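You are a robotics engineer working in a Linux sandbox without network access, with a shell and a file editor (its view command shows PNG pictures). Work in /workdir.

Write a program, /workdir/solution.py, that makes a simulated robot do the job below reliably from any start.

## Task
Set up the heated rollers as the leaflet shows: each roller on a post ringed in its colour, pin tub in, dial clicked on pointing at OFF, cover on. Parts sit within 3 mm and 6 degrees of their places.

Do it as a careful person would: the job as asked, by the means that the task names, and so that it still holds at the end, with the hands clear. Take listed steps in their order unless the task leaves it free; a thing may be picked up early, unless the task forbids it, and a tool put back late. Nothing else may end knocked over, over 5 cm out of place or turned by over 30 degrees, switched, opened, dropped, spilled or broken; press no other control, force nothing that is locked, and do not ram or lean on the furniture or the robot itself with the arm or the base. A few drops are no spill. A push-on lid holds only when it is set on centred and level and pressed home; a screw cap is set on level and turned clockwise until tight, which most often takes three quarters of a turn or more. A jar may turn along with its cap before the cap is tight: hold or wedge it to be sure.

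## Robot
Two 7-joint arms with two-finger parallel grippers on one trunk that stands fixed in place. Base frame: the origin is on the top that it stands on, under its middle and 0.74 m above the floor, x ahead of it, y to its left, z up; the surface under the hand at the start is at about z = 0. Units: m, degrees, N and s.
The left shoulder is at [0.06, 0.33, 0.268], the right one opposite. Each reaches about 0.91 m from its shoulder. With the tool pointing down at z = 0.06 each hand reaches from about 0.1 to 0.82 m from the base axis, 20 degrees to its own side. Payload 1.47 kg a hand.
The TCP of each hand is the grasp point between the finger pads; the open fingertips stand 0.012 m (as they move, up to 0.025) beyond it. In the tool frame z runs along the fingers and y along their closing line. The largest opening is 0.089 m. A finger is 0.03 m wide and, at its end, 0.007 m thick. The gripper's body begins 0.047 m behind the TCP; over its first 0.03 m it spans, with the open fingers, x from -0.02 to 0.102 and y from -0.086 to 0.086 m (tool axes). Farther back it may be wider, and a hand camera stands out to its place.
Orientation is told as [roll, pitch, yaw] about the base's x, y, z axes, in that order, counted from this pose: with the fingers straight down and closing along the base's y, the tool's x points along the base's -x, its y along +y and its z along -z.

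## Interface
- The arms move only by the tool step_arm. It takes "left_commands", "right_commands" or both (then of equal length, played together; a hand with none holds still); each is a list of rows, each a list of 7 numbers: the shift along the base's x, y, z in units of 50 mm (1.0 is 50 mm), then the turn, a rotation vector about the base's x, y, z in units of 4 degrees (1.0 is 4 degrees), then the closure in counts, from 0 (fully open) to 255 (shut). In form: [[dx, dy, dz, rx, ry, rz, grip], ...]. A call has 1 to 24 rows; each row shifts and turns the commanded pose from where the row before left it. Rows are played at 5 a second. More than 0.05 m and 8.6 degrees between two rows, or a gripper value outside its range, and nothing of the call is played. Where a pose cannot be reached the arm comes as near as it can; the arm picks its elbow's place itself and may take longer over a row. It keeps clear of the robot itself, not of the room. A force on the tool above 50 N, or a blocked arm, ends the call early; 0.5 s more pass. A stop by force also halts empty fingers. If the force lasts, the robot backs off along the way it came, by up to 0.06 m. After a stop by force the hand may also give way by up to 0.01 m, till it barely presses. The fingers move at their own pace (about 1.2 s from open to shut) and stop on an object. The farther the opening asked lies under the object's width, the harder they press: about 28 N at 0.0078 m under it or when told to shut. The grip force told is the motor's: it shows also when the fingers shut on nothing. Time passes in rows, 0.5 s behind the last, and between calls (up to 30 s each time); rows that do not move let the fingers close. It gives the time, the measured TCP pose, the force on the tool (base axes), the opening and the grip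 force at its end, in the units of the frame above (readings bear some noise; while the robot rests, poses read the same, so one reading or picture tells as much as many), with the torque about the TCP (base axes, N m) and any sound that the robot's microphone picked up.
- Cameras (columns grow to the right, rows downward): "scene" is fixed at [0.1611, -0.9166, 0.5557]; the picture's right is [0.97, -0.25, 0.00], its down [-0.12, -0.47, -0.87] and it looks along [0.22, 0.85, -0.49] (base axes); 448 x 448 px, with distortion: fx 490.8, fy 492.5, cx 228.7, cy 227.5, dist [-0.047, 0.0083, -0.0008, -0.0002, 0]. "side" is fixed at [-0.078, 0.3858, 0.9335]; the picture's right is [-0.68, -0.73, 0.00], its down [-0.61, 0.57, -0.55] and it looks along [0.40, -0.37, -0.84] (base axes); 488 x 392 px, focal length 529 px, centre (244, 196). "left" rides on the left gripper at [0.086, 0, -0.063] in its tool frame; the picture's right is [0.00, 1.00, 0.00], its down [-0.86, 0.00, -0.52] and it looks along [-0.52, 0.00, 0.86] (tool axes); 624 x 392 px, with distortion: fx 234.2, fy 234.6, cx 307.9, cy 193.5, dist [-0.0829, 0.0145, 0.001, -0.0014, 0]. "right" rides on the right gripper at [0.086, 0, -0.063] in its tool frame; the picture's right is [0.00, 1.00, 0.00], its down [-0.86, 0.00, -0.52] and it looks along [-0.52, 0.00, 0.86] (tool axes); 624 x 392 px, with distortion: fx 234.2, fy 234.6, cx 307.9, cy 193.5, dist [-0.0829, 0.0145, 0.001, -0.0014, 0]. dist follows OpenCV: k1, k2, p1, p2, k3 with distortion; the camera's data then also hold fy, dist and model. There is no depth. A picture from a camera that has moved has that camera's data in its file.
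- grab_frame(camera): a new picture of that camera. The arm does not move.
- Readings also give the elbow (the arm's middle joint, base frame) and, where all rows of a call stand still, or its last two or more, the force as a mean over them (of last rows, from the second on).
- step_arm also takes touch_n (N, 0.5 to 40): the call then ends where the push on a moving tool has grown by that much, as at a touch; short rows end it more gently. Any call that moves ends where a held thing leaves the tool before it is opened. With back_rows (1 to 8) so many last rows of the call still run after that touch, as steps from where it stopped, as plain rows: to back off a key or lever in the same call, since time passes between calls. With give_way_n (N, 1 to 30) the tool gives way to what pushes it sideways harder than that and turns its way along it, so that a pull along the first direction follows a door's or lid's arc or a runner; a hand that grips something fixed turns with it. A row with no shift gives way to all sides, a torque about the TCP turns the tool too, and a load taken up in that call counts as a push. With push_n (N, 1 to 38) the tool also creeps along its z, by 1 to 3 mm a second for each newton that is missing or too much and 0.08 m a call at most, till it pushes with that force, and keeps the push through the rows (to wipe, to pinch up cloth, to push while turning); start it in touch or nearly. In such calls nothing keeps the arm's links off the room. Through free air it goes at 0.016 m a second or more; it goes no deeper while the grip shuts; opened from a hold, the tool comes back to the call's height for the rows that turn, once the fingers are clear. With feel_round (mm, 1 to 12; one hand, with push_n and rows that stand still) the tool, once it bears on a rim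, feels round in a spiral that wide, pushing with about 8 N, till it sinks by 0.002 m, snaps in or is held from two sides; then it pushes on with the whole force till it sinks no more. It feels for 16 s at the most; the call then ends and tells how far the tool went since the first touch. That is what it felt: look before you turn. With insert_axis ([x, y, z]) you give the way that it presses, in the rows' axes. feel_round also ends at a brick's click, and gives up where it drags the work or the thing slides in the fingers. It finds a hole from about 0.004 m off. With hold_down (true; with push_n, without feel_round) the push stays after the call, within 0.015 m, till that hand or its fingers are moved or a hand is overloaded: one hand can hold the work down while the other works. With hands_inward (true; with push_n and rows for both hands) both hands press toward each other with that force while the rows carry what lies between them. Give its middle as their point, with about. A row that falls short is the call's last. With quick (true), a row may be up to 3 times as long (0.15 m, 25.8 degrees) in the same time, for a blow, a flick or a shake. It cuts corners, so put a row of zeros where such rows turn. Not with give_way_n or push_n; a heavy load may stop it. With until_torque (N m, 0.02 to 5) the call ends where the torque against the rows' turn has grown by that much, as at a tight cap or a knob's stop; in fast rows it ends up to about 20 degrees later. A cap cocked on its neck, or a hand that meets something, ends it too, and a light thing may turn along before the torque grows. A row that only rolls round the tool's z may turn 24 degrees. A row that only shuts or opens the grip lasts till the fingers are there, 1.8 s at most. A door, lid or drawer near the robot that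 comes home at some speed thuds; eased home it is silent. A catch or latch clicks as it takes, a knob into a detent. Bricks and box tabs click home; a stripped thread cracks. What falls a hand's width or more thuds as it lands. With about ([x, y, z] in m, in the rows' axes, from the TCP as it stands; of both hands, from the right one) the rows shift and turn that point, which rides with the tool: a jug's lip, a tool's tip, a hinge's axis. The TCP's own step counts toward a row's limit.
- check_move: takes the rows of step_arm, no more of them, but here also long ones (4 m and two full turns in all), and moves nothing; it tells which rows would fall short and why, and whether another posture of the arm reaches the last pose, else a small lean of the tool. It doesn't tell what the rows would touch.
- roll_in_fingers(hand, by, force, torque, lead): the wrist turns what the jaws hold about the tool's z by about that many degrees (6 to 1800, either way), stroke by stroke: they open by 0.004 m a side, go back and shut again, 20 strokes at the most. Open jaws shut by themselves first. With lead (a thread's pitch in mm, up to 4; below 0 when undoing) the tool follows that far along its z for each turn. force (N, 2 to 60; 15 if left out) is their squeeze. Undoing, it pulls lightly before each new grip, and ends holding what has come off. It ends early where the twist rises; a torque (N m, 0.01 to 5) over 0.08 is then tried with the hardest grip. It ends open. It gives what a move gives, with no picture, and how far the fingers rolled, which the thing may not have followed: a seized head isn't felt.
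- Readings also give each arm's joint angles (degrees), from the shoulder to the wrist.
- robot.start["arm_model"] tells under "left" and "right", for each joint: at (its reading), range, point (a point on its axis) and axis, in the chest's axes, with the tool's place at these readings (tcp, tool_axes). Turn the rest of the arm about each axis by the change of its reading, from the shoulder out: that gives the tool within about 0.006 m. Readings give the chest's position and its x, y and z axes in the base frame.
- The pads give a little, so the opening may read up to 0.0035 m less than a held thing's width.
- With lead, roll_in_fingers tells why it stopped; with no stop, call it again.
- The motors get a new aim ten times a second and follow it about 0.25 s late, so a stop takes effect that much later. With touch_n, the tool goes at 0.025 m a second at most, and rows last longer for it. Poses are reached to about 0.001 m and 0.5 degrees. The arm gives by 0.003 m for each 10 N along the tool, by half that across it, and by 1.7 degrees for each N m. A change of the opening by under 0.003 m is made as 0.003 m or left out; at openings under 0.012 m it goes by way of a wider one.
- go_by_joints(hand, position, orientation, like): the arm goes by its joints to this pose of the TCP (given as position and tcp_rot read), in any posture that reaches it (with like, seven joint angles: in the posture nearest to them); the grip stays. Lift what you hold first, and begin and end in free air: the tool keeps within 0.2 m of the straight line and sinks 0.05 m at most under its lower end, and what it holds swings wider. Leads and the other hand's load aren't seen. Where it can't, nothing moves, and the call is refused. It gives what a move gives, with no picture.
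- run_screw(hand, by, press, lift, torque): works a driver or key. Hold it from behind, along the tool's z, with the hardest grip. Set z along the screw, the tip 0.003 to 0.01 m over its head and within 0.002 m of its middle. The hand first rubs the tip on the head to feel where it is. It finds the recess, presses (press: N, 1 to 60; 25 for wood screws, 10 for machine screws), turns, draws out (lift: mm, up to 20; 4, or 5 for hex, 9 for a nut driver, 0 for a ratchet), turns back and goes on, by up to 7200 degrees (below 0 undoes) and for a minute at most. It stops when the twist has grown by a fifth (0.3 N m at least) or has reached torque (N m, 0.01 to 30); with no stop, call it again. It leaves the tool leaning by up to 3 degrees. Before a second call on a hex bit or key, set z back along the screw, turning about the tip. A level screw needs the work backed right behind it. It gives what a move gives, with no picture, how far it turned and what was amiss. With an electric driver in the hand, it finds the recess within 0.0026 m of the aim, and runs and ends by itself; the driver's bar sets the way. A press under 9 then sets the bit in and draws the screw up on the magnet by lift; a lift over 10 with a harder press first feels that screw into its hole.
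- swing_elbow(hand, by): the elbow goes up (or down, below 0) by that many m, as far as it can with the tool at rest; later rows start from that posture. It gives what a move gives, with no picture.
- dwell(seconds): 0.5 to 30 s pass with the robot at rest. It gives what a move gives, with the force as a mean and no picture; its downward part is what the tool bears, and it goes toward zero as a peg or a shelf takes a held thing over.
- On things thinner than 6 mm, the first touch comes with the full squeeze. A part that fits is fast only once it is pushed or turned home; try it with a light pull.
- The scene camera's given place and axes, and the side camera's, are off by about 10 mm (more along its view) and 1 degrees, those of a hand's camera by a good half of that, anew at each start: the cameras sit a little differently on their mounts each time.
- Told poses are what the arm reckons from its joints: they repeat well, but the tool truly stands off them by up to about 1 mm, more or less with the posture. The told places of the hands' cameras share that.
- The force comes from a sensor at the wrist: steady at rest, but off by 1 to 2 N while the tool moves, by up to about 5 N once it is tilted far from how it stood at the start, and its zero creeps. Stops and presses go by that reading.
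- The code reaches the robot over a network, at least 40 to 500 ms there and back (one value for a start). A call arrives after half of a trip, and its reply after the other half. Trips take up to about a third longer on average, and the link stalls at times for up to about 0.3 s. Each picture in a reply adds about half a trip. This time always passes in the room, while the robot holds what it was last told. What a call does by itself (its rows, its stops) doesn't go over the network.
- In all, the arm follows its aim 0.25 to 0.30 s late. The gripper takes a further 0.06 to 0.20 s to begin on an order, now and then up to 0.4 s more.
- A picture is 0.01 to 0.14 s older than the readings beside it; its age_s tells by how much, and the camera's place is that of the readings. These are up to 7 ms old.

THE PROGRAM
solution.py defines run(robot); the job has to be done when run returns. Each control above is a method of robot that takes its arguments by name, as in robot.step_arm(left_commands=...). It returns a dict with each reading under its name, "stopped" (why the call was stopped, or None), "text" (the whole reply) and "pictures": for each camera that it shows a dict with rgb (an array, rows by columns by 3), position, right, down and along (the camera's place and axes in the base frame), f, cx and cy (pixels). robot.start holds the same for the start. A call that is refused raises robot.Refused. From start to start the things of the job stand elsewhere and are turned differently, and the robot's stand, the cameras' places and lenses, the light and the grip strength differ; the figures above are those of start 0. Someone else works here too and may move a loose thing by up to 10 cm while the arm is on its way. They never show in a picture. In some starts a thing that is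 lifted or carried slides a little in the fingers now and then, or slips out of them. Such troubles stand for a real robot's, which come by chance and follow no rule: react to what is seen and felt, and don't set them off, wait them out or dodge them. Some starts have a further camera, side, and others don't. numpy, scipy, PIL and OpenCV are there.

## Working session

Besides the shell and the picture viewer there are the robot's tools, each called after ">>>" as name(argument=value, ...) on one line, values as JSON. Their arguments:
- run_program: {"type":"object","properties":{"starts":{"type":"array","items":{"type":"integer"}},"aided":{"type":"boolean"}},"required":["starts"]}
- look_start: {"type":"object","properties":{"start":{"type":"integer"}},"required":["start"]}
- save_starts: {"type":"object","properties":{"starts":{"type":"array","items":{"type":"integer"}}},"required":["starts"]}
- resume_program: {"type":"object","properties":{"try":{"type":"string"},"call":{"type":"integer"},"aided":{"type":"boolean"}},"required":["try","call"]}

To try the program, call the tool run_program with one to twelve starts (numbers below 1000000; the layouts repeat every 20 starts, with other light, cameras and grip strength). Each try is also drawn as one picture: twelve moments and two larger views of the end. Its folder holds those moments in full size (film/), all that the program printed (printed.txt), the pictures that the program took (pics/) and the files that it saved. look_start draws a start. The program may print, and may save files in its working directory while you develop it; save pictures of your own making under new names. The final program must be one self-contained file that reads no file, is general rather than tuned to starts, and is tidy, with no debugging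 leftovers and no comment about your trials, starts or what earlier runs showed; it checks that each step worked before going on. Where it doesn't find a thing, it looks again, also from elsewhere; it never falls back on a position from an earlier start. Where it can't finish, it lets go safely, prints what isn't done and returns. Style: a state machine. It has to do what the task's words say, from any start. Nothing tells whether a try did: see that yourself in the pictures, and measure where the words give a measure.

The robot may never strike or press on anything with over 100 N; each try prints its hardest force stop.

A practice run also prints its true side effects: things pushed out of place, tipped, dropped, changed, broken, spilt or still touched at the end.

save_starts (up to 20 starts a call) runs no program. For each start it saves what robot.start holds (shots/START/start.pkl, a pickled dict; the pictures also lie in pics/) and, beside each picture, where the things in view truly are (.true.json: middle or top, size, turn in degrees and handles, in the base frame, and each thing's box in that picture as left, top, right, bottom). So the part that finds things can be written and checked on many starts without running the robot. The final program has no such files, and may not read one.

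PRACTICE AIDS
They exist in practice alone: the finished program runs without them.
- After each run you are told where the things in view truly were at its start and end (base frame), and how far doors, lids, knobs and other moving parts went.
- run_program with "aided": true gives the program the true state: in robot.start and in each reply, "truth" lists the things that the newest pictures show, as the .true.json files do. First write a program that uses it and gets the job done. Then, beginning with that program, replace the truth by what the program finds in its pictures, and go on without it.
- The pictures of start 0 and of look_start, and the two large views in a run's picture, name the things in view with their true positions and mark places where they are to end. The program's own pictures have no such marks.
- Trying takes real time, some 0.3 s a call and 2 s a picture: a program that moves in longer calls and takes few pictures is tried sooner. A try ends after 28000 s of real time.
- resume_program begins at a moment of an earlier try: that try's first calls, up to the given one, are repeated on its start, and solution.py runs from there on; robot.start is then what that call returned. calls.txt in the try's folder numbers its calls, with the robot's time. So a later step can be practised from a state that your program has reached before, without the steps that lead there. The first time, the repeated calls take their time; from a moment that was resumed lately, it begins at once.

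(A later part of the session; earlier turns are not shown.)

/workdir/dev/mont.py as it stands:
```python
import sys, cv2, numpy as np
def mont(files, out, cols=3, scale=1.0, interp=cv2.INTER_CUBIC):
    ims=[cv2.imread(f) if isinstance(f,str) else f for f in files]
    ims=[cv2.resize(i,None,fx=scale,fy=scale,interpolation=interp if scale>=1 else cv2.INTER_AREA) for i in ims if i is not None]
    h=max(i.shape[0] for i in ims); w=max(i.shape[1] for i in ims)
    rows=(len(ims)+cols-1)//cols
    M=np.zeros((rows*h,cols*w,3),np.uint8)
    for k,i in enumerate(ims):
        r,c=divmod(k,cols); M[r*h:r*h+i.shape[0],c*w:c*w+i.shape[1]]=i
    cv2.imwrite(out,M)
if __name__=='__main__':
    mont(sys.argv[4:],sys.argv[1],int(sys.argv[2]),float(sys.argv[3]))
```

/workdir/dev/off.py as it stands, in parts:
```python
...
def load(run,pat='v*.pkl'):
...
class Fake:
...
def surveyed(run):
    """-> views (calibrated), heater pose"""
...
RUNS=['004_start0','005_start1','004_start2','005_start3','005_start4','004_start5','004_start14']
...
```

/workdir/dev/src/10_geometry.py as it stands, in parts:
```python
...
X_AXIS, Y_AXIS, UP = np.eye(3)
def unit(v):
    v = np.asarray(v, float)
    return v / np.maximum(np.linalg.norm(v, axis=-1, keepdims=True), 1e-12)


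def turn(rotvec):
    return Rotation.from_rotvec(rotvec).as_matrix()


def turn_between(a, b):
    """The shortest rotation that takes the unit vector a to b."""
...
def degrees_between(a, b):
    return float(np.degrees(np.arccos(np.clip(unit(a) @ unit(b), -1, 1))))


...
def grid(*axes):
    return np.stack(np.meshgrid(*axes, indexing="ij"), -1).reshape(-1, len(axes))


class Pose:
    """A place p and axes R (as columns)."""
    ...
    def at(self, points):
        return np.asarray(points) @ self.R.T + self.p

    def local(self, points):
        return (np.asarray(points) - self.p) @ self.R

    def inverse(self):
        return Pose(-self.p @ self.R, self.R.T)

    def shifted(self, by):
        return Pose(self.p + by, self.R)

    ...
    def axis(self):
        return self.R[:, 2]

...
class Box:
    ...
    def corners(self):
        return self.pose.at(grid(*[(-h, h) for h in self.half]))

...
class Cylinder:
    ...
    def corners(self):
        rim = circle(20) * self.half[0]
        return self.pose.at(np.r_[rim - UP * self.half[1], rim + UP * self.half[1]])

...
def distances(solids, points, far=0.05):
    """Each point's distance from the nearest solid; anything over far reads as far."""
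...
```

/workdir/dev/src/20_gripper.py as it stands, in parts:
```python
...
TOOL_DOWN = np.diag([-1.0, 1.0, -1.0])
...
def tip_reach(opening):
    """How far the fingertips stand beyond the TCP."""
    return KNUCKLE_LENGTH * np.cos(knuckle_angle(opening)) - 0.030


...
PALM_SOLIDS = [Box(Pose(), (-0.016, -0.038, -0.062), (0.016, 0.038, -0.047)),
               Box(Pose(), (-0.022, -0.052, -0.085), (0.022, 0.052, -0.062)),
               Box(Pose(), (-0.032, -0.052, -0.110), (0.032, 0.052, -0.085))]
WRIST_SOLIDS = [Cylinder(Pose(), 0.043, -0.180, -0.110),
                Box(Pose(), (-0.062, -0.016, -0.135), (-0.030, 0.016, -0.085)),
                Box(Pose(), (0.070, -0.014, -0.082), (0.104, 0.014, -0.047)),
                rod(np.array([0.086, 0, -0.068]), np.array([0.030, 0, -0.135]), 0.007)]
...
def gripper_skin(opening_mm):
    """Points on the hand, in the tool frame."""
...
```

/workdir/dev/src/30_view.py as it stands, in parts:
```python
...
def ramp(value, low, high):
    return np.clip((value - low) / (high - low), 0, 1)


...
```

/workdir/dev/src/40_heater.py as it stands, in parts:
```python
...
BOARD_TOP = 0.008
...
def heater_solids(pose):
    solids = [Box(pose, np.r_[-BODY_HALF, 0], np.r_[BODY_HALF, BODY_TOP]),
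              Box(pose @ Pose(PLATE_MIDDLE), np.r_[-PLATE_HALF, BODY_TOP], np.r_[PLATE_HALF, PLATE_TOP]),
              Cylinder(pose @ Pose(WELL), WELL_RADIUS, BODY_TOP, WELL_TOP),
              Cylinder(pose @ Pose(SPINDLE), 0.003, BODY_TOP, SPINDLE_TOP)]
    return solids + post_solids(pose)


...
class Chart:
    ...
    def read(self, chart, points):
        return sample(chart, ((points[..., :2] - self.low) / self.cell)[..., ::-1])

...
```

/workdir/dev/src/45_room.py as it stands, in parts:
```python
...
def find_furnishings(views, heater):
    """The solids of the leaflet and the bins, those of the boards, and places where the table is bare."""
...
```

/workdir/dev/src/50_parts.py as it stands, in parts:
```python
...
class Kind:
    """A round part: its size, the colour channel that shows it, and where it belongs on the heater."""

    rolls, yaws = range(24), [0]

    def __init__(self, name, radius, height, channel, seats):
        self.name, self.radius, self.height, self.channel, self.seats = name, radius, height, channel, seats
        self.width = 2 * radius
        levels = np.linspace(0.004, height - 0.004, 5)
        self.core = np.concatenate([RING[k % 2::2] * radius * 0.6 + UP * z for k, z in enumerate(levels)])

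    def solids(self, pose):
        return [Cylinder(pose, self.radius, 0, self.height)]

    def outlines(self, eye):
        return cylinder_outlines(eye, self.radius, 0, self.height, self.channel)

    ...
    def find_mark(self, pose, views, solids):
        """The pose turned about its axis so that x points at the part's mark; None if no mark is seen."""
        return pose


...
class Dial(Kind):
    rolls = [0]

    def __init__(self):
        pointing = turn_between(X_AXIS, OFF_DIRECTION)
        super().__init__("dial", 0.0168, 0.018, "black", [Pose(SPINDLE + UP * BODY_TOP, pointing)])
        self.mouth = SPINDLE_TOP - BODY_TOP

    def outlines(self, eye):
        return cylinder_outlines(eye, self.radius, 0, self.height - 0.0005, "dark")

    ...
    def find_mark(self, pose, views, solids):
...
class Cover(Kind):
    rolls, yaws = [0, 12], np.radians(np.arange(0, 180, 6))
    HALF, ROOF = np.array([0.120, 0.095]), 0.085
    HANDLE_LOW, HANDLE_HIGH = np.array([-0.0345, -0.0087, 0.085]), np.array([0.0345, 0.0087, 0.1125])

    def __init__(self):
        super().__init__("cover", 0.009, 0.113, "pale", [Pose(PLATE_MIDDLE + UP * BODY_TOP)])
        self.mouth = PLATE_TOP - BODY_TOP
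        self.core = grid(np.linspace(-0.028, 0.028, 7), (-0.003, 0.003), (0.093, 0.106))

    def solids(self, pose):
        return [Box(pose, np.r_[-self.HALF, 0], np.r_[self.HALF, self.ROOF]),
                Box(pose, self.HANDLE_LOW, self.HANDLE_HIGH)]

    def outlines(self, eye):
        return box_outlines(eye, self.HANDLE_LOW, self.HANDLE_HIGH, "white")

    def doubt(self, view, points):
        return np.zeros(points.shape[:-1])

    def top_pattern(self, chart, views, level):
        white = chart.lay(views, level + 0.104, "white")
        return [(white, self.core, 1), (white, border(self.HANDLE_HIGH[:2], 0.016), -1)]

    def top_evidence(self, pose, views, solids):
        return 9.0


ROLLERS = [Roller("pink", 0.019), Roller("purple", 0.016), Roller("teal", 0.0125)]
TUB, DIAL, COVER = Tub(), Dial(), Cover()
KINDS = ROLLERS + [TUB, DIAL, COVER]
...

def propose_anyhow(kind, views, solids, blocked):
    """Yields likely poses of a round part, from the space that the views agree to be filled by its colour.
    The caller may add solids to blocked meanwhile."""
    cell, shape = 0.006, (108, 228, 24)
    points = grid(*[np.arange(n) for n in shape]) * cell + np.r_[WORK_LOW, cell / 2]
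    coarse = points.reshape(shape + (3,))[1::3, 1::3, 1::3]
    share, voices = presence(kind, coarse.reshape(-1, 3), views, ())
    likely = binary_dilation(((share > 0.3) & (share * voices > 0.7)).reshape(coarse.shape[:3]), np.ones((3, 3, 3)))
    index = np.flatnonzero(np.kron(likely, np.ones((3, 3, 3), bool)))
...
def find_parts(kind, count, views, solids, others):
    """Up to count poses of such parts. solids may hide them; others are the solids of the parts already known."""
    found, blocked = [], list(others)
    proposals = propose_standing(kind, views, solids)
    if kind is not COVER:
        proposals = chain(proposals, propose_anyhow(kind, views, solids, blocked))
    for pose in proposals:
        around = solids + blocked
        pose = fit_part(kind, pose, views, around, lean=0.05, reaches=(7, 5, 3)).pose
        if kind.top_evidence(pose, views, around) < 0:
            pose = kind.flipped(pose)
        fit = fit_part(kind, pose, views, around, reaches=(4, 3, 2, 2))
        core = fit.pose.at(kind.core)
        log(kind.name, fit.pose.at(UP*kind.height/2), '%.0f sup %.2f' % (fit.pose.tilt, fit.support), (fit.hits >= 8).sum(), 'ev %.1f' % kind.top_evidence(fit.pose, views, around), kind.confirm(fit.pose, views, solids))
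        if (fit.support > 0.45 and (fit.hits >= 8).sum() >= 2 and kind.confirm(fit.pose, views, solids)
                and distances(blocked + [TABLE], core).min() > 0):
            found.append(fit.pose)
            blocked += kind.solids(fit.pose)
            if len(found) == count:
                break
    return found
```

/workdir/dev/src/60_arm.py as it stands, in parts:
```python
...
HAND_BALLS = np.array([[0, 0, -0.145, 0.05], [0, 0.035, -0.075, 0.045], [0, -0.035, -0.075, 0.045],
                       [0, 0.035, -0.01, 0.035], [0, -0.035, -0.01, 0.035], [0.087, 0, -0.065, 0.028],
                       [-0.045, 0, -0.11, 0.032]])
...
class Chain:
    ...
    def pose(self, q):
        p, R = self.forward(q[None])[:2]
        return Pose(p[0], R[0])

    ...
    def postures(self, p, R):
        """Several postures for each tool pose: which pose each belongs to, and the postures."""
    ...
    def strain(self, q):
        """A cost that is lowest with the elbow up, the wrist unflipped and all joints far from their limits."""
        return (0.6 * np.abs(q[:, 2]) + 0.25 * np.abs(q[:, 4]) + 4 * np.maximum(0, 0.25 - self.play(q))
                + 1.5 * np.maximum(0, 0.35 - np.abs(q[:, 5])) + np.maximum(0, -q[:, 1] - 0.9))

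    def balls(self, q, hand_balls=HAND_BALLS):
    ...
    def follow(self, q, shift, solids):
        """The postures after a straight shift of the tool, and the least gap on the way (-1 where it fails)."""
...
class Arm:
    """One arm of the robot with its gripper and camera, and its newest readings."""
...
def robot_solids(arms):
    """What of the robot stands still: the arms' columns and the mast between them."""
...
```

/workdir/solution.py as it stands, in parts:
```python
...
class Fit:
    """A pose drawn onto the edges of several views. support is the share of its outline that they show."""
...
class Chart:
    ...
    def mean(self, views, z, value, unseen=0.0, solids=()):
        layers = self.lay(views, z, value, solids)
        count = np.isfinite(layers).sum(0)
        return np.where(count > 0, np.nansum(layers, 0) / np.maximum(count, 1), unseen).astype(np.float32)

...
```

```bash
cd /workdir/dev; python - <<'E'
import re
p='src/50_parts.py'; s=open(p).read()
s=re.sub(r"\n        log\(kind.name, fit.pose.*","",s)
s=s.replace('''    rolls, yaws = range(24), [0]

    def __init__(self, name, radius, height, channel, seats):
        self.name, self.radius, self.height, self.channel, self.seats = name, radius, height, channel, seats
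        self.width = 2 * radius
''','''    # In steps of 15 degrees about its axis: where it can be gripped, and which turns leave it looking the same.
    grips, alike = range(24), range(24)
    yaws, grip_low = [0], 0

    def __init__(self, name, radius, height, channel, seats):
        self.name, self.radius, self.height, self.channel, self.seats = name, radius, height, channel, seats
        self.width = 2 * radius
''')
s=s.replace("    rolls = [0]\n","    alike = [0]\n")
s=s.replace("    rolls, yaws = [0, 12], np.radians(np.arange(0, 180, 6))\n","    grips, alike = [0, 12], [0, 12]\n    yaws, grip_low = np.radians(np.arange(0, 180, 6)), 0.085\n")
open(p,'w').write(s)
E
cat > src/70_world.py <<'E'
# ---------------------------------------------------------------- what is known of the table

class Part:
    """A part that has been found; seat is its place on the heater once it sits there."""

    def __init__(self, kind, pose, seat=None):
        self.kind, self.pose, self.seat = kind, pose, seat

    def solids(self):
        return self.kind.solids(self.pose)


class World:
    def __init__(self):
        self.heater, self.parts = None, []
        self.furnishings, self.boards, self.spots = [], [], []

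    def place_heater(self, pose):
        self.heater = pose
        for part in self.parts:
            if part.seat:
                part.pose = pose @ part.seat

    def part_solids(self, without=None):
        return [solid for part in self.parts if part is not without for solid in part.solids()]

    def solids(self, without=None):
        return self.furnishings + heater_solids(self.heater) + self.part_solids(without)

    def free_seats(self, kind):
        return [seat for seat in kind.seats if all(part.seat is not seat for part in self.parts)]

    def loose(self, kind):
        return [part for part in self.parts if part.kind is kind and not part.seat]

    def free_spots(self, part):
        """Bare places with room for the part and the hand, those that both arms reach well first."""
        room = distances(self.solids(part), self.spots + UP * 0.03, 0.12) - part.solids()[0].radius
        cost = np.linalg.norm(self.spots - (0.38, np.clip(part.pose.p[1], -0.25, 0.25), 0), axis=1) - 3 * room
        return self.spots[[i for i in np.argsort(cost) if room[i] > 0.015]]


E
cat > src/75_plan.py <<'E'
# ---------------------------------------------------------------- planning

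ROLLS = [Pose(R=turn(UP * np.radians(15 * k))) for k in range(24)]
SLACK, HOVER, CLEAR_HEIGHT = 0.010, 0.05, 0.155


@lru_cache(maxsize=None)
def holds(kind):
    """The ways to hold such a part, the surest first: each a cost and the tool's pose in the part's frame."""
    tip, found = tip_reach(kind.width), {}
    line = np.outer(np.arange(kind.grip_low + 0.0005, kind.height, 0.001), UP)
    body = np.concatenate([solid.skin(0.008) for solid in kind.solids(Pose())])
    for tilt in range(-135, 181, 15):
        R = turn(Y_AXIS * np.radians(tilt)) @ TOOL_DOWN
        sine, cosine = np.abs(R[[0, 2], 2])
        # The last of these lets the pads' corners pass the axis of a lying part and stay off the table.
        bites = [0.010] + [(kind.radius - 0.0035 - 0.016 * cosine) / max(sine, 0.5)] * int(sine > 0.4)
        for anchor, bite in grid(np.linspace(line[-1, 2] - 0.004, line[0, 2] + 0.004, 9), bites):
            hold = Pose(UP * anchor + R[:, 2] * (bite - tip), R)
            x, _, z = hold.local(line).T
            touching = line[(np.abs(x) < 0.013) & (z < tip - 0.002) & (z > tip - 0.038), 2]
            if len(touching) >= 9 and distances(PALM_SOLIDS + WRIST_SOLIDS, hold.local(body)).min() > 0.006:
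                depth = kind.height - touching.mean()
                cost = abs(tilt) / 30 + 0.7 * (tilt < 0) + 0.12 * max(0, 18 - len(touching)) + 40 * max(0, depth - 0.012)
                found.setdefault((tilt, bite), []).append((cost, hold))
    few = [way for ways in found.values() for way in sorted(ways, key=lambda way: way[0])[:2] + ways[len(ways) // 2:][:1]]
    return sorted(set(few), key=lambda way: way[0])


def load_balls(kind, hold):
    """The hand's balls together with some that cover the part in it."""
    solid = kind.solids(hold.inverse())[0]
    half = solid.half if isinstance(solid, Box) else solid.half[[0, 0, 1]]
    counts = np.ceil(half / half.min()).astype(int)
    middles = solid.pose.at(grid(*[(2 * np.arange(n) + 1 - n) * h / n for h, n in zip(half, counts)]))
    return np.r_[HAND_BALLS, np.c_[middles, np.full(len(middles), 1.3 * half.min())]]


def hover_over(tool):
    """The tool drawn back from a part, upward and square to the fingers' closing line."""
    across = tool.R[:, 1]
    return tool.shifted(HOVER * unit(UP - across * across[2]))


def raised(tool, kind=None, hold=None):
    """The tool lifted till neither the hand nor the part that it holds can meet the parts on the table."""
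    points = [gripper_skin(50)] + [solid.corners() for solid in (kind.solids(hold.inverse()) if kind else [])]
    return tool.shifted(UP * max(0, CLEAR_HEIGHT - tool.at(np.concatenate(points))[:, 2].min()))


class Contact:
    """The tool's pose where it takes or leaves a part, and the pose and the posture high above it."""

    def __init__(self, tool, top, posture, cost):
        self.tool, self.top, self.posture, self.cost = tool, top, posture, cost


class Planner:
    """Finds how to move one part among everything else."""

    def __init__(self, world, part, robot_parts):
        """robot_parts tells for each arm what of the robot is in its way."""
        self.world, self.part, self.kind, self.robot_parts = world, part, part.kind, robot_parts
        self.solids = world.solids(part) + [BACK_WALL]
        self.floor = [TABLE] + world.boards
        width = round(self.kind.width * 1000)
        closed = gripper_skin(width)
        self.skin = np.r_[gripper_skin(width + round(SLACK * 1000)), closed[closed[:, 2] > 0.015]]

    def open_above(self, pose):
        """Whether no loose part lies over this pose or in it."""
        others = [solid for other in self.world.parts if other is not self.part and not other.seat for solid in other.solids()]
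        return distances(others, pose.at(self.kind.core) + np.arange(0, 0.1, 0.01)[:, None, None] * UP).min() > 0

    def hand_room(self, tool, arm):
        """The least gap round the hand on its way down to the tool pose; -1 if it comes too near the floor."""
        if abs(tool.R[2, 1]) > 0.42 or tool.axis[2] > 0.1:
            return -1
        skin = tool.at(self.skin)
        if distances(self.floor, skin[skin[:, 2] < 0.015]).min(initial=1) < 0.0023:
            return -1
        back = hover_over(tool).p - tool.p
        gap = 0.012
        for shift in (0 * back, 0.4 * back, back, back + 0.05 * UP, back + 0.1 * UP):
            if gap > 0:
                gap = min(gap, distances(self.solids + self.robot_parts[arm], skin + shift, 0.012).min())
        return gap

    def contacts(self, arm, hold, pose, rolls):
        """The best contact for each of these rolls of the hold about the part at this pose."""
        tools = [pose @ ROLLS[roll] @ hold for roll in rolls]
        gaps = np.array([self.hand_room(tool, arm) for tool in tools])
        usable = np.flatnonzero(gaps > 0.002)
        if not len(usable):
            return {}
        owner, q = arm.chain.postures(np.array([tools[i].p for i in usable]), np.array([tools[i].R for i in usable]))
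        if not len(q):
            return {}
        owner = usable[owner]
        hovers = [hover_over(tool) for tool in tools]
        tops = {i: raised(hovers[i], self.kind, hold) for i in usable}
        solids = self.solids + self.robot_parts[arm] + [TABLE]
        strain = arm.chain.strain(q)
        q, low_gap = arm.chain.follow(q, np.array([hovers[i].p - tools[i].p for i in owner]), solids)
        q, high_gap = arm.chain.follow(q, np.array([tops[i].p - hovers[i].p for i in owner]), solids)
        gap = np.minimum(low_gap, high_gap)
        cost = (np.maximum(strain, arm.chain.strain(q)) + 2 * (1 - gaps[owner] / 0.012) ** 2 + 2 * ramp(gap, 0.03, 0)
                + 0.1 * np.abs(q - arm.posture).max(1))
        found = {}
        for k in np.argsort(cost):
            if gap[k] > 0.005:
                found.setdefault(rolls[owner[k]], Contact(tools[owner[k]], tops[owner[k]], q[k], cost[k]))
        return found

    def plan(self, arms, goals, shunned=()):
        """The best way to take the part and bring it to one of the goals: an arm, a hold and a contact; or None."""
        best, least = None, np.inf
        goals = [goal for goal in goals if self.open_above(goal)]
        if not self.open_above(self.part.pose):
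            return None
        for hold_cost, hold in holds(self.kind):
            if hold_cost > least - 1:
                break
            fitting = [goal for goal in goals if any((goal @ roll @ hold).axis[2] < 0.1 for roll in ROLLS[::6])]
            for arm in arms if fitting else ():
                takes = self.contacts(arm, hold, self.part.pose, self.kind.grips)
                for goal in fitting if takes else ():
                    leaves = self.contacts(arm, hold, goal, self.kind.grips)
                    pairs = [(hold_cost + take.cost + leaves[(roll + k) % 24].cost, roll)
                             for roll, take in takes.items() for k in self.kind.alike if (roll + k) % 24 in leaves]
                    if pairs:
                        cost, roll = min(pairs)
                        if cost < least:
                            best, least = (arm, ROLLS[roll] @ hold, takes[roll], goal), cost
                        break
                if least < hold_cost + 2:
                    break
        self.cost = least
        return best


E
cat > t12.py <<'E'
from off import *
NAMES={'pink hair roller':ROLLERS[0],'purple hair roller':ROLLERS[1],'teal hair roller':ROLLERS[2],'pin tub':TUB,'heat dial':DIAL,'roller cover':COVER}
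def build(run):
    f=f'/workdir/dev/world_{run}.pkl'
    w=World()
    if not os.path.exists(f):
        V,H=surveyed(run); tall,boards,spots=find_furnishings(V,H); solids=tall+heater_solids(H); others=[]; P=[]
        for i,k in enumerate(KINDS):
            for p in find_parts(k,len(k.seats),V,solids,others): others+=k.solids(p); P.append((i,k.find_mark(p,V,solids) or p))
        pickle.dump((H,tall,boards,spots,P),open(f,'wb'))
    w.heater,w.furnishings,w.boards,w.spots,P=pickle.load(open(f,'rb')); w.parts=[Part(KINDS[i],p) for i,p in P]
    return w
if __name__=='__main__':
  print([len(holds(k)) for k in KINDS])
  for run in [RUNS[int(a)] for a in sys.argv[1:]]:
    w=build(run); r=Fake(int(run.split('start')[1])); A=[Arm(r,s) for s in('left','right')]
    for a in A:
        s=np.sign(a.chain.shoulder[1]); T=[Pose((0.33,s*0.55,0.36),turn(UP*k*np.pi/4)@TOOL_DOWN) for k in range(8)]
        o,q=a.chain.postures(np.array([t.p for t in T]),np.array([t.R for t in T])); a.posture=q[a.chain.strain(q).argmin()]
    rp={A[0]:robot_solids(A)+A[1].solids(),A[1]:robot_solids(A)+A[0].solids()}
    print(run)
    for k in KINDS:
        for part in sorted(w.loose(k),key=lambda p:p.pose.tilt):
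            t=time.time(); pl=Planner(w,part,rp); seats=w.free_seats(k)
            arms=sorted(A,key=lambda a:np.linalg.norm(a.chain.shoulder-part.pose.p))
            res=pl.plan(arms,[w.heater@s for s in seats])
            d='%s (%.2f,%.2f) T%.0f %.1fs '%(k.name[:4],*part.pose.p[:2],part.pose.tilt,time.time()-t)
            if res:
                arm,hold,take,goal=res
                if part.pose.tilt>6 or pl.cost>2 or k not in ROLLERS or time.time()-t>2: print(' ',d,arm.side,'phi %.0f'%(np.sign(hold.R[2,0]+1e-6)*degrees_between(-hold.axis,UP)),'tcp z %.3f'%hold.p[2],'cost %.1f'%pl.cost,np.degrees(take.posture).round().astype(int))
            else: print(' ',d,'NONE')
            part.seat=seats[0]; w.place_heater(w.heater)
E
(OMP_NUM_THREADS=1 python t12.py 0 1 2 > o1.txt 2>&1 &  OMP_NUM_THREADS=1 python t12.py 3 4 5 6 > o2.txt 2>&1; wait); cat o1.txt o2.txt
```

```text
[117, 117, 117, 117, 112, 20]
004_start0
  pink (0.29,0.36) T0 2.2s  left phi 15 tcp z 0.070 cost 1.8 [  1 -37   0 149  -8  81 149]
  purp (0.46,0.17) T50 1.6s  left phi -45 tcp z 0.058 cost 4.2 [  23    6    1  110   -5   71 -148]
  pin  (0.24,-0.33) T0 1.0s  left phi 0 tcp z 0.048 cost 1.0 [  62   54   32   45  -25   86 -122]
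  dial (0.27,-0.44) T3 0.5s  NONE
  cove (0.40,-0.40) T3 0.1s  right phi 0 tcp z 0.114 cost 0.3 [ -14  -27    0  135    3   71 -105]
005_start1
  pink (0.28,0.36) T1 2.2s  left phi 15 tcp z 0.070 cost 1.9 [  1 -39   0 150  -8  82 147]
  teal (0.32,0.13) T42 2.1s  left phi 45 tcp z 0.069 cost 4.0 [ 41 -25   0 142   3  61 -53]
  pin  (0.24,-0.33) T0 1.7s  right phi 0 tcp z 0.053 cost 1.7 [ 62 -39 -38 147 155 -67   0]
  dial (0.26,-0.45) T4 0.5s  NONE
  cove (0.39,-0.40) T2 0.1s  right phi 0 tcp z 0.114 cost 0.2 [-13 -24   0 132   2  74  76]
004_start2
  pink (0.22,0.38) T92 0.7s  NONE
  purp (0.30,0.33) T1 2.4s  right phi 0 tcp z 0.056 cost 1.1 [71 61  0 26 -1 92 86]
  purp (0.22,0.15) T90 1.0s  left phi -30 tcp z 0.065 cost 3.7 [125   7   0 156 134 -71 -11]
  teal (0.32,0.38) T11 4.3s  right phi 45 tcp z 0.061 cost 4.4 [ 70  39  -6  74  33  42 -50]
  pin  (0.23,-0.28) T1 4.4s  right phi 15 tcp z 0.053 cost 2.1 [ 77 -29 -26 148 153 -68 -52]
  dial (0.26,-0.42) T3 0.5s  NONE
  cove (0.39,-0.39) T3 0.1s  right phi 0 tcp z 0.114 cost 0.3 [-13 -28   0 135   3  72  77]
[117, 117, 117, 117, 112, 20]
005_start3
  pink (0.21,0.25) T88 0.8s  right phi 90 tcp z 0.064 cost 6.0 [ 40  18  44 110 -13  44 -88]
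  purp (0.42,0.18) T0 2.8s  left phi 15 tcp z 0.070 cost 1.6 [ 14 -17  -1 136  18  60 -91]
  pin  (0.24,-0.46) T0 2.0s  right phi 15 tcp z 0.053 cost 1.2 [-26 -39   0 153  -8  79 150]
  dial (0.27,-0.56) T3 0.5s  NONE
  cove (0.40,-0.50) T2 0.1s  right phi 0 tcp z 0.114 cost 0.7 [-28 -19   0 128   3  71  61]
005_start4
  pink (0.47,0.29) T89 1.0s  left phi -90 tcp z 0.064 cost 6.1 [   7    3    2  121  -10   57 -165]
  pink (0.22,0.29) T91 0.3s  NONE
  purp (0.17,0.09) T0 3.6s  left phi 15 tcp z 0.070 cost 1.4 [  57  -33    0  146   10   78 -140]
  teal (0.32,0.30) T0 2.3s  left phi 15 tcp z 0.071 cost 1.6 [  -2  -30    0  144    9   78 -145]
  teal (0.31,0.25) T0 2.2s  left phi 15 tcp z 0.071 cost 1.3 [   8  -32    0  145   10   78 -143]
  pin  (0.24,-0.40) T0 2.0s  right phi 15 tcp z 0.053 cost 1.7 [-11 -45   0 156  -7  83 155]
  dial (0.23,-0.55) T3 0.5s  NONE
  cove (0.40,-0.44) T4 0.1s  right phi 0 tcp z 0.114 cost 0.4 [-22 -23   0 131   4  72  66]
004_start5
  pink (0.22,0.32) T89 0.2s  NONE
  purp (0.14,0.15) T0 5.9s  left phi 15 tcp z 0.070 cost 2.2 [ 76 -45   0 153  -7  85 153]
  purp (0.46,0.23) T91 1.4s  NONE
  purp (0.46,0.12) T91 0.4s  NONE
  pin  (0.25,-0.38) T0 1.5s  right phi 15 tcp z 0.053 cost 1.5 [ -8 -45   0 155  -5  83 159]
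  cove (0.40,-0.45) T3 0.1s  right phi 0 tcp z 0.114 cost 0.4 [-22 -24   0 132   3  71  66]
004_start14
  pink (0.21,0.35) T0 2.3s  right phi 15 tcp z 0.070 cost 1.6 [ 55  44  33  63 -12  68 -46]
  purp (0.10,0.15) T0 3.1s  left phi 0 tcp z 0.071 cost 2.1 [  10  -41   39  145 -154  -71   -1]
  purp (0.41,0.29) T90 0.6s  NONE
  teal (0.29,0.38) T15 4.4s  left phi 45 tcp z 0.061 cost 4.8 [ 28 -15  -3 143 147 -66 -52]
  pin  (0.17,-0.38) T0 2.8s  left phi 15 tcp z 0.053 cost 2.4 [ 68  63  30  30 -13  85 -66]
  dial (0.17,-0.45) T3 0.7s  NONE
  cove (0.35,-0.40) T2 0.1s  right phi 0 tcp z 0.114 cost 0.2 [-15 -35   0 140   2  76  74]
```

```bash
cd /workdir/dev; python - <<'E'
p='src/50_parts.py'; s=open(p).read()
s=s.replace('''def propose_anyhow(''','''def rested(kind, pose):
    """The pose made to stand or lie exactly on the table or a board, or None if it is far from that."""
    tilt = 90 * round(pose.tilt / 90)
    middle = pose.at(UP * kind.height / 2)
    half = kind.radius if tilt == 90 else kind.height / 2
    height = half + BOARD_TOP * (middle[2] - half > BOARD_TOP / 2)
    if abs(tilt - pose.tilt) > 6 or abs(height - middle[2]) > 0.005:
        return None
    axis = unit(pose.axis * (1 - UP if tilt == 90 else UP))
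    return Pose(np.r_[middle[:2], height], turn_between(pose.axis, axis) @ pose.R) @ Pose(-UP * kind.height / 2)


def refit_part(kind, pose, views, solids, reaches=(6, 4, 2.5, 2)):
    """Fit a part whose pose is nearly known; one that rests flat is kept so."""
    flat = rested(kind, pose)
    spread = [0.003, 0.003, 1e-4, 1e-3, 1e-3, 0.05] if flat else [0.001] * 3 + [0.03] * 3
    return Fit(flat or pose, kind.outlines, views, spread, solids, reaches)


def propose_anyhow(''')
s=s.replace('''            found.append(fit.pose)
            blocked += kind.solids(fit.pose)
''','''            pose = refit_part(kind, fit.pose, views, around, (3, 2)).pose
            found.append(kind.find_mark(pose, views, around) or pose)
            blocked += kind.solids(pose)
''')
open(p,'w').write(s)
p='src/60_arm.py'; s=open(p).read()
s=s.replace('''+ np.maximum(0, -q[:, 1] - 0.9))''','''+ np.maximum(0, -q[:, 1] - 0.9)
                + 3 * np.maximum(0, 1.05 - q[:, 3]))''')
s=s.replace("lowest with the elbow up, the wrist","lowest with the elbow up and bent, the wrist")
open(p,'w').write(s)
p='src/75_plan.py'; s=open(p).read()
s=s.replace("sorted(set(few), key","sorted(dict.fromkeys(few), key")
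open(p,'w').write(s)
p='t12.py'; s=open(p).read()
s=s.replace("k.find_mark(p,V,solids) or p","p")
s=s.replace('''            d='%s''','''            if not res:
                S=w.free_spots(part); res=pl.plan(arms,[Pose(x) for x in S[[0,len(S)//4,len(S)//2]]]); print('   via upright',len(S),res and res[3].p)
            if not res:
                res=pl.plan(arms,[Pose(S[0]+UP*k.radius,turn(UP*a)@turn(Y_AXIS*np.pi/2))@Pose(-UP*k.height/2) for a in np.radians([180,135,225])]); print('   via lying')
            d='%s''')
s=s.replace("if part.pose.tilt>6 or pl.cost>2 or k not in ROLLERS or time.time()-t>2","if part.pose.tilt>6 or pl.cost>2 or k is DIAL")
open(p,'w').write(s)
E
rm world_*.pkl
(OMP_NUM_THREADS=1 python t12.py 0 1 2 > o1.txt 2>&1 &  OMP_NUM_THREADS=1 python t12.py 3 4 5 6 > o2.txt 2>&1; wait); cat o1.txt o2.txt
```

```text
[117, 117, 117, 117, 112, 20]
004_start0
  purp (0.46,0.17) T50 1.6s  left phi -45 tcp z 0.058 cost 4.2 [  23    6    1  111   -5   71 -148]
   via upright 121 None
   via lying
  dial (0.27,-0.44) T0 1.6s  NONE
005_start1
  teal (0.32,0.13) T42 2.4s  left phi 45 tcp z 0.069 cost 4.0 [ 41 -25   0 142   3  61 -53]
   via upright 157 None
   via lying
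  dial (0.26,-0.45) T0 1.7s  NONE
004_start2
   via upright 89 None
   via lying
  pink (0.22,0.39) T90 1.6s  left phi 105 tcp z 0.060 cost 7.3 [ 24 -30 -24 155 160 -69  -2]
  purp (0.22,0.15) T90 1.0s  left phi -30 tcp z 0.065 cost 3.7 [126   8   0 156 134 -71 -11]
  teal (0.32,0.38) T11 5.1s  right phi 45 tcp z 0.061 cost 4.4 [ 70  39  -7  74  33  42 -50]
  pin  (0.23,-0.28) T0 5.3s  right phi 15 tcp z 0.053 cost 2.0 [ 79 -30 -26 149 152 -68 -50]
   via upright 122 None
   via lying
  dial (0.26,-0.42) T0 1.7s  NONE
[117, 117, 117, 117, 112, 20]
005_start3
  pink (0.21,0.25) T90 1.0s  right phi 90 tcp z 0.064 cost 6.0 [ 40  18  44 110 -17  44 -84]
   via upright 125 None
   via lying
  dial (0.27,-0.56) T0 1.5s  NONE
005_start4
   via upright 75 None
   via lying
  pink (0.22,0.29) T90 1.1s  right phi -90 tcp z 0.056 cost 5.4 [ 47  27  39  96 -18  54  85]
  pink (0.46,0.29) T90 0.9s  left phi 90 tcp z 0.064 cost 6.5 [  7   4   2 119 -10  59  15]
   via upright 103 None
   via lying
  dial (0.23,-0.55) T0 1.7s  NONE
004_start5
   via upright 79 None
   via lying
  pink (0.22,0.32) T90 0.7s  NONE
  purp (0.14,0.15) T0 5.7s  left phi 15 tcp z 0.070 cost 2.0 [ 76 -45   0 153  -7  86 153]
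   via upright 86 [0.39  0.24  0.008]
  purp (0.46,0.23) T90 2.7s  left phi 90 tcp z 0.064 cost 5.9 [ 14   4   1 119  -6  58  19]
   via upright 87 None
   via lying
  purp (0.46,0.12) T90 1.1s  left phi 90 tcp z 0.034 cost 4.7 [ 25   3  -2 122   7  53  21]
004_start14
  purp (0.10,0.15) T0 4.1s  left phi 0 tcp z 0.071 cost 2.1 [  11  -41   39  145 -154  -71   14]
   via upright 93 None
   via lying
  purp (0.41,0.29) T90 1.4s  left phi 90 tcp z 0.056 cost 4.7 [  3  -9  -1 134   6  54   5]
  teal (0.29,0.38) T14 5.4s  left phi 45 tcp z 0.061 cost 4.8 [ 28 -14  -2 143 147 -66 -52]
  pin  (0.17,-0.38) T0 4.8s  right phi 15 tcp z 0.053 cost 2.5 [ 53 -38 -37 152 156 -77   3]
   via upright 137 None
   via lying
  dial (0.17,-0.45) T0 2.4s  NONE
```

```bash
cd /workdir/dev; cat > t13.py <<'E'
from t12 import *
def setup(i):
    run=RUNS[i]; w=build(run); r=Fake(int(run.split('start')[1])); A=[Arm(r,s) for s in('left','right')]
    for a in A:
        s=np.sign(a.chain.shoulder[1]); T=[Pose((0.33,s*0.55,0.36),turn(UP*k*np.pi/4)@TOOL_DOWN) for k in range(8)]
        o,q=a.chain.postures(np.array([t.p for t in T]),np.array([t.R for t in T])); a.posture=q[a.chain.strain(q).argmin()]
    return w,A,{A[0]:robot_solids(A)+A[1].solids(),A[1]:robot_solids(A)+A[0].solids()}
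phi=lambda h:np.sign(h.R[2,0]+1e-6)*degrees_between(-h.axis,UP)
if __name__=='__main__':
    w,A,rp=setup(0)
    for k in (ROLLERS[0],ROLLERS[2],TUB,DIAL,COVER):
        print(k.name,[(round(phi(h)),round(c,2),round(h.at(UP*tip_reach(k.width))[2],4)) for c,h in holds(k)[:6]])
    part=w.loose(DIAL)[0]; pl=Planner(w,part,rp); print(part.pose.p)
    for c,h in holds(DIAL)[:3]:
        print(np.round([1000*max(-.001,pl.hand_room(part.pose@r@h,A[1])) for r in ROLLS]).astype(int), np.round([1000*max(-.001,pl.hand_room(w.heater@DIAL.seats[0]@r@h,A[1])) for r in ROLLS]).astype(int))
E
python t13.py
```

```text
pink roller [(0, 0.0, np.float64(0.0461)), (0, np.float64(0.06), np.float64(0.0388)), (0, np.float64(0.22), np.float64(0.0314)), (15, 0.5, np.float64(0.0465)), (15, np.float64(0.58), np.float64(0.0391)), (15, np.float64(0.72), np.float64(0.0317))]
teal roller [(0, 0.0, np.float64(0.0461)), (0, np.float64(0.06), np.float64(0.0388)), (0, np.float64(0.22), np.float64(0.0314)), (15, 0.5, np.float64(0.0465)), (15, np.float64(0.58), np.float64(0.0391)), (15, np.float64(0.72), np.float64(0.0317))]
pin tub [(0, 0.0, np.float64(0.0304)), (0, 0.0, np.float64(0.0253)), (0, np.float64(0.18), np.float64(0.015)), (15, 0.5, np.float64(0.0307)), (15, 0.5, np.float64(0.0256)), (15, np.float64(0.68), np.float64(0.0153))]
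dial [(0, 0.0, np.float64(-0.0021)), (0, 0.0, np.float64(-0.0032)), (0, 0.12, np.float64(-0.001)), (15, 0.5, np.float64(-0.0018)), (15, 0.5, np.float64(-0.0029)), (15, 0.62, np.float64(-0.0007))]
cover [(0, 0.0, np.float64(0.0914)), (0, 0.0, np.float64(0.089)), (15, 0.5, np.float64(0.0941)), (15, 0.5, np.float64(0.0917)), (15, 0.5, np.float64(0.0893)), (30, 1.0, np.float64(0.0951))]
[ 0.2709 -0.4351  0.0079]
[-1 -1 -1 -1 -1 -1 -1 -1 -1 -1 -1 -1 -1 -1 -1 -1 -1 -1 -1 -1 -1 -1 -1 -1] [-1 -1 -1 -1 -1 -1 -1 -1 -1 -1 -1 -1 -1 -1 -1 -1 -1 -1 -1 -1 -1 -1 -1 -1]
[-1 -1 -1 -1 -1 -1 -1 -1 -1 -1 -1 -1 -1 -1 -1 -1 -1 -1 -1 -1 -1 -1 -1 -1] [-1 -1 -1 -1 -1 -1 -1 -1 -1 -1 -1 -1 -1 -1 -1 -1 -1 -1 -1 -1 -1 -1 -1 -1]
[-1 -1 -1 -1 -1 -1 -1 -1 -1 -1 -1 -1 -1 -1 -1 -1 -1 -1 -1 -1 -1 -1 -1 -1] [-1 -1 -1 -1 -1 -1 -1 -1 -1 -1 -1 -1 -1 -1 -1 -1 -1 -1 -1 -1 -1 -1 -1 -1]
```

```bash
cd /workdir/dev; python - <<'E'
p='src/75_plan.py'; s=open(p).read()
a=s.index("@lru_cache"); b=s.index("def load_balls")
s=s[:a]+'''@lru_cache(maxsize=None)
def holds(kind):
    """The ways to hold such a part, the surest first: each a cost and the tool's pose in the part's frame."""
    tip, found = tip_reach(kind.width), []
    line = np.outer(np.arange(kind.grip_low + 0.0005, kind.height, 0.001), UP)
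    body = np.concatenate([solid.skin(0.008) for solid in kind.solids(Pose())])
    for tilt in range(-135, 181, 15):
        R = turn(Y_AXIS * np.radians(tilt)) @ TOOL_DOWN
        sine, cosine = np.abs(R[[0, 2], 2])
        # The second bite lets the pads' corners pass the axis of a lying part and yet stay off the table.
        for bite in [0.010] + [(kind.radius - 0.0035 - 0.016 * cosine) / max(sine, 0.5)] * int(sine > 0.4):
            ways = []
            for anchor in line[::-1]:
                hold = Pose(anchor + R[:, 2] * (bite - tip), R)
                x, _, z = hold.local(line).T
                touching = line[(np.abs(x) < 0.013) & (z < tip - 0.002) & (z > tip - 0.038), 2]
                lowest = hold.at(UP * tip)[2] - 0.016 * sine
                if (len(touching) >= 9 and (abs(tilt) >= 90 or lowest > kind.grip_low + 0.003)
                        and distances(PALM_SOLIDS, hold.local(body)).min() > 0.006):
                    depth = kind.height - touching.mean()
                    ways.append((abs(tilt) / 30 + 0.7 * (tilt < 0) + 0.1 * max(0, 20 - len(touching))
                                 + 20 * max(0, depth - 0.010), hold))
            found += sorted(ways, key=lambda way: way[0])[:1] + ways[len(ways) // 2:][:len(ways) > 20]
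    return sorted(found, key=lambda way: way[0])


'''+s[b:]
open(p,'w').write(s)
E
python t13.py | sed 's/np.float64//g'
(OMP_NUM_THREADS=1 python t12.py 0 1 2 > o1.txt 2>&1 &  OMP_NUM_THREADS=1 python t12.py 3 4 5 6 > o2.txt 2>&1; wait); cat o1.txt o2.txt
```

```text
pink roller [(0, 0.0, (0.0455)), (0, (0.17), (0.0295)), (15, 0.5, (0.0468)), (15, (0.64), (0.0328)), (30, 1.0, (0.0488)), (30, 1.0, (0.0467))]
teal roller [(0, 0.0, (0.0455)), (0, (0.17), (0.0295)), (15, 0.5, (0.0468)), (15, (0.64), (0.0328)), (30, 1.0, (0.0488)), (30, (1.14), (0.0348))]
pin tub [(0, (0.01), (0.0275)), (0, (0.07), (0.0205)), (15, (0.5), (0.0288)), (15, (0.55), (0.0238)), (30, (1.0), (0.0308)), (30, (1.0), (0.032))]
dial [(0, 0.8, (0.0035)), (15, 1.6, (0.0078)), (-15, 2.3, (0.0078)), (90, 3.2, (0.0125)), (90, 3.2, (0.0125)), (105, 3.7, (0.0161))]
cover [(0, 0.0, (0.0905)), (15, 0.6, (0.0928)), (-15, 1.3, (0.0928)), (30, 1.3, (0.0968)), (45, 1.7, (0.0994)), (-30, 2.0, (0.0968))]
[ 0.2709 -0.4351  0.0079]
[12  5 -1 -1 -1 -1 -1 -1 -1 -1 -1 -1 -1 -1 -1 -1 -1 -1 -1 -1 -1 -1 -1  5] [4 4 4 4 4 4 4 4 4 4 4 4 4 4 4 4 4 4 4 4 4 4 4 4]
[ 1 -1 -1 -1 -1 -1 -1 -1 -1 -1  3  8 10  8  3 -1 -1 -1 -1 -1 -1 -1 -1 -1] [4 4 4 4 4 4 4 4 4 4 4 4 4 4 4 4 4 4 4 4 4 4 4 4]
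[12  8  3 -1 -1 -1 -1 -1 -1 -1 -1 -1 -1 -1 -1 -1 -1 -1 -1 -1 -1 -1  3  8] [-1 -1 -1  4  4  4  4  4  4  4  4  4  4  4  4  1 -1  3  0 -1  4  4  4  4]
[78, 78, 78, 78, 23, 11]
004_start0
  purp (0.46,0.17) T50 2.1s  left phi -45 tcp z 0.054 cost 4.3 [  23    6    1  112   -5   71 -148]
  dial (0.27,-0.44) T0 1.0s  right phi 0 tcp z 0.028 cost 6.0 [  15  -59  -37  161  -32   75 -161]
005_start1
  teal (0.32,0.13) T42 1.8s  left phi 45 tcp z 0.069 cost 4.0 [ 41 -25   0 141   3  62 -53]
  dial (0.26,-0.45) T0 1.0s  right phi 15 tcp z 0.031 cost 4.3 [ -87  -23   29  146 -149  -57   77]
004_start2
   via upright 89 None
   via lying
  pink (0.22,0.39) T90 1.3s  left phi 105 tcp z 0.058 cost 7.5 [ 24 -30 -24 155 160 -69  -2]
  purp (0.22,0.15) T90 0.7s  left phi -30 tcp z 0.066 cost 3.6 [126   8   0 156 134 -71 -11]
  teal (0.32,0.38) T11 4.4s  left phi -30 tcp z 0.054 cost 4.5 [  5 -38   0 153 -19  72 -71]
  pin  (0.23,-0.28) T0 3.7s  right phi 15 tcp z 0.051 cost 2.0 [ 79 -30 -26 149 152 -68 -50]
  dial (0.26,-0.42) T0 0.9s  right phi 15 tcp z 0.031 cost 4.2 [ -57  -26    9  150 -157  -53   94]
[78, 78, 78, 78, 23, 11]
005_start3
  pink (0.21,0.25) T90 0.8s  right phi 90 tcp z 0.061 cost 6.1 [ 40  19  44 110 -17  44 -85]
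  dial (0.27,-0.56) T0 0.4s  right phi 0 tcp z 0.028 cost 2.1 [-48 -29   0 152   0  57 127]
005_start4
   via upright 75 None
   via lying
  pink (0.22,0.29) T90 0.8s  right phi -90 tcp z 0.034 cost 5.1 [ 46  29  38  94 -18  55  82]
  pink (0.46,0.29) T90 0.7s  left phi 90 tcp z 0.061 cost 6.6 [  7   3   2 120 -10  59  15]
  dial (0.23,-0.55) T0 0.4s  right phi 0 tcp z 0.028 cost 2.5 [-52 -35   0 156   0  59  70]
004_start5
   via upright 79 None
   via lying
  pink (0.22,0.32) T90 0.4s  NONE
  purp (0.14,0.15) T0 3.6s  left phi 15 tcp z 0.071 cost 2.0 [ 76 -45   0 153  -7  86 153]
   via upright 86 [0.39  0.24  0.008]
  purp (0.46,0.23) T90 1.7s  left phi 90 tcp z 0.061 cost 6.1 [ 14   4   1 120  -6  58  20]
   via upright 87 None
   via lying
  purp (0.46,0.12) T90 0.9s  left phi 90 tcp z 0.034 cost 4.3 [ 25   2  -2 122   7  53  21]
004_start14
  purp (0.10,0.15) T0 3.1s  left phi 0 tcp z 0.070 cost 2.1 [  11  -41   39  145 -154  -71   15]
   via upright 93 None
   via lying
  purp (0.41,0.29) T90 1.1s  left phi 90 tcp z 0.061 cost 4.7 [  3  -8  -1 133   6  54   5]
  teal (0.29,0.38) T14 4.5s  left phi -30 tcp z 0.054 cost 5.1 [  3 -44   0 156 -16  75 -73]
  pin  (0.17,-0.38) T0 4.3s  right phi 15 tcp z 0.051 cost 2.6 [ 53 -38 -37 152 156 -77   3]
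  dial (0.17,-0.45) T0 1.3s  right phi 15 tcp z 0.031 cost 5.2 [ 14 -29 -26 152 153 -65 -41]
```

```bash
cd /workdir/dev; cat > t14.py <<'E'
from t13 import *
w,A,rp=setup(5)
part=[p for p in w.loose(ROLLERS[0]) if p.pose.tilt>45][0]; pl=Planner(w,part,rp); print(part.pose.p,part.pose.axis)
print([(p.kind.name[:4],p.pose.p.round(2)[:2].tolist()) for p in w.parts if np.linalg.norm(p.pose.p-part.pose.p)<0.16])
for c,h in holds(part.kind):
    if abs(phi(h))<70: continue
    for k,r in enumerate(ROLLS):
        t=part.pose@r@h; g=pl.hand_room(t,A[0])
        if g>0.002:
            o=[]
            for a in A:
                _,q=a.chain.postures(t.p[None],t.R[None]); S=pl.solids+rp[a]+[TABLE]
                if len(q):
                    g0=a.chain.room(q,S); q2,g1=a.chain.follow(q,(hover_over(t).p-t.p)[None],S); q3,g2=a.chain.follow(q2,(raised(hover_over(t),part.kind,h).p-hover_over(t).p)[None],S)
                    i=g0.argmax(); o.append('%s n%d %.3f %.3f %.3f %s'%(a.side[0],len(q),g0.max(),g1.max(),g2.max(),np.degrees(q[i]).round().astype(int)))
            print('phi %.0f z %.3f roll %d gap %.3f'%(phi(h),h.p[2],k,g),o)
E
python t14.py | head -50
```

```text
[0.2227 0.3177 0.0191] [-0.9489  0.3157  0.0003]
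[('pink', [0.22, 0.32]), ('purp', [0.25, 0.25]), ('teal', [0.31, 0.22]), ('teal', [0.31, 0.27])]
```

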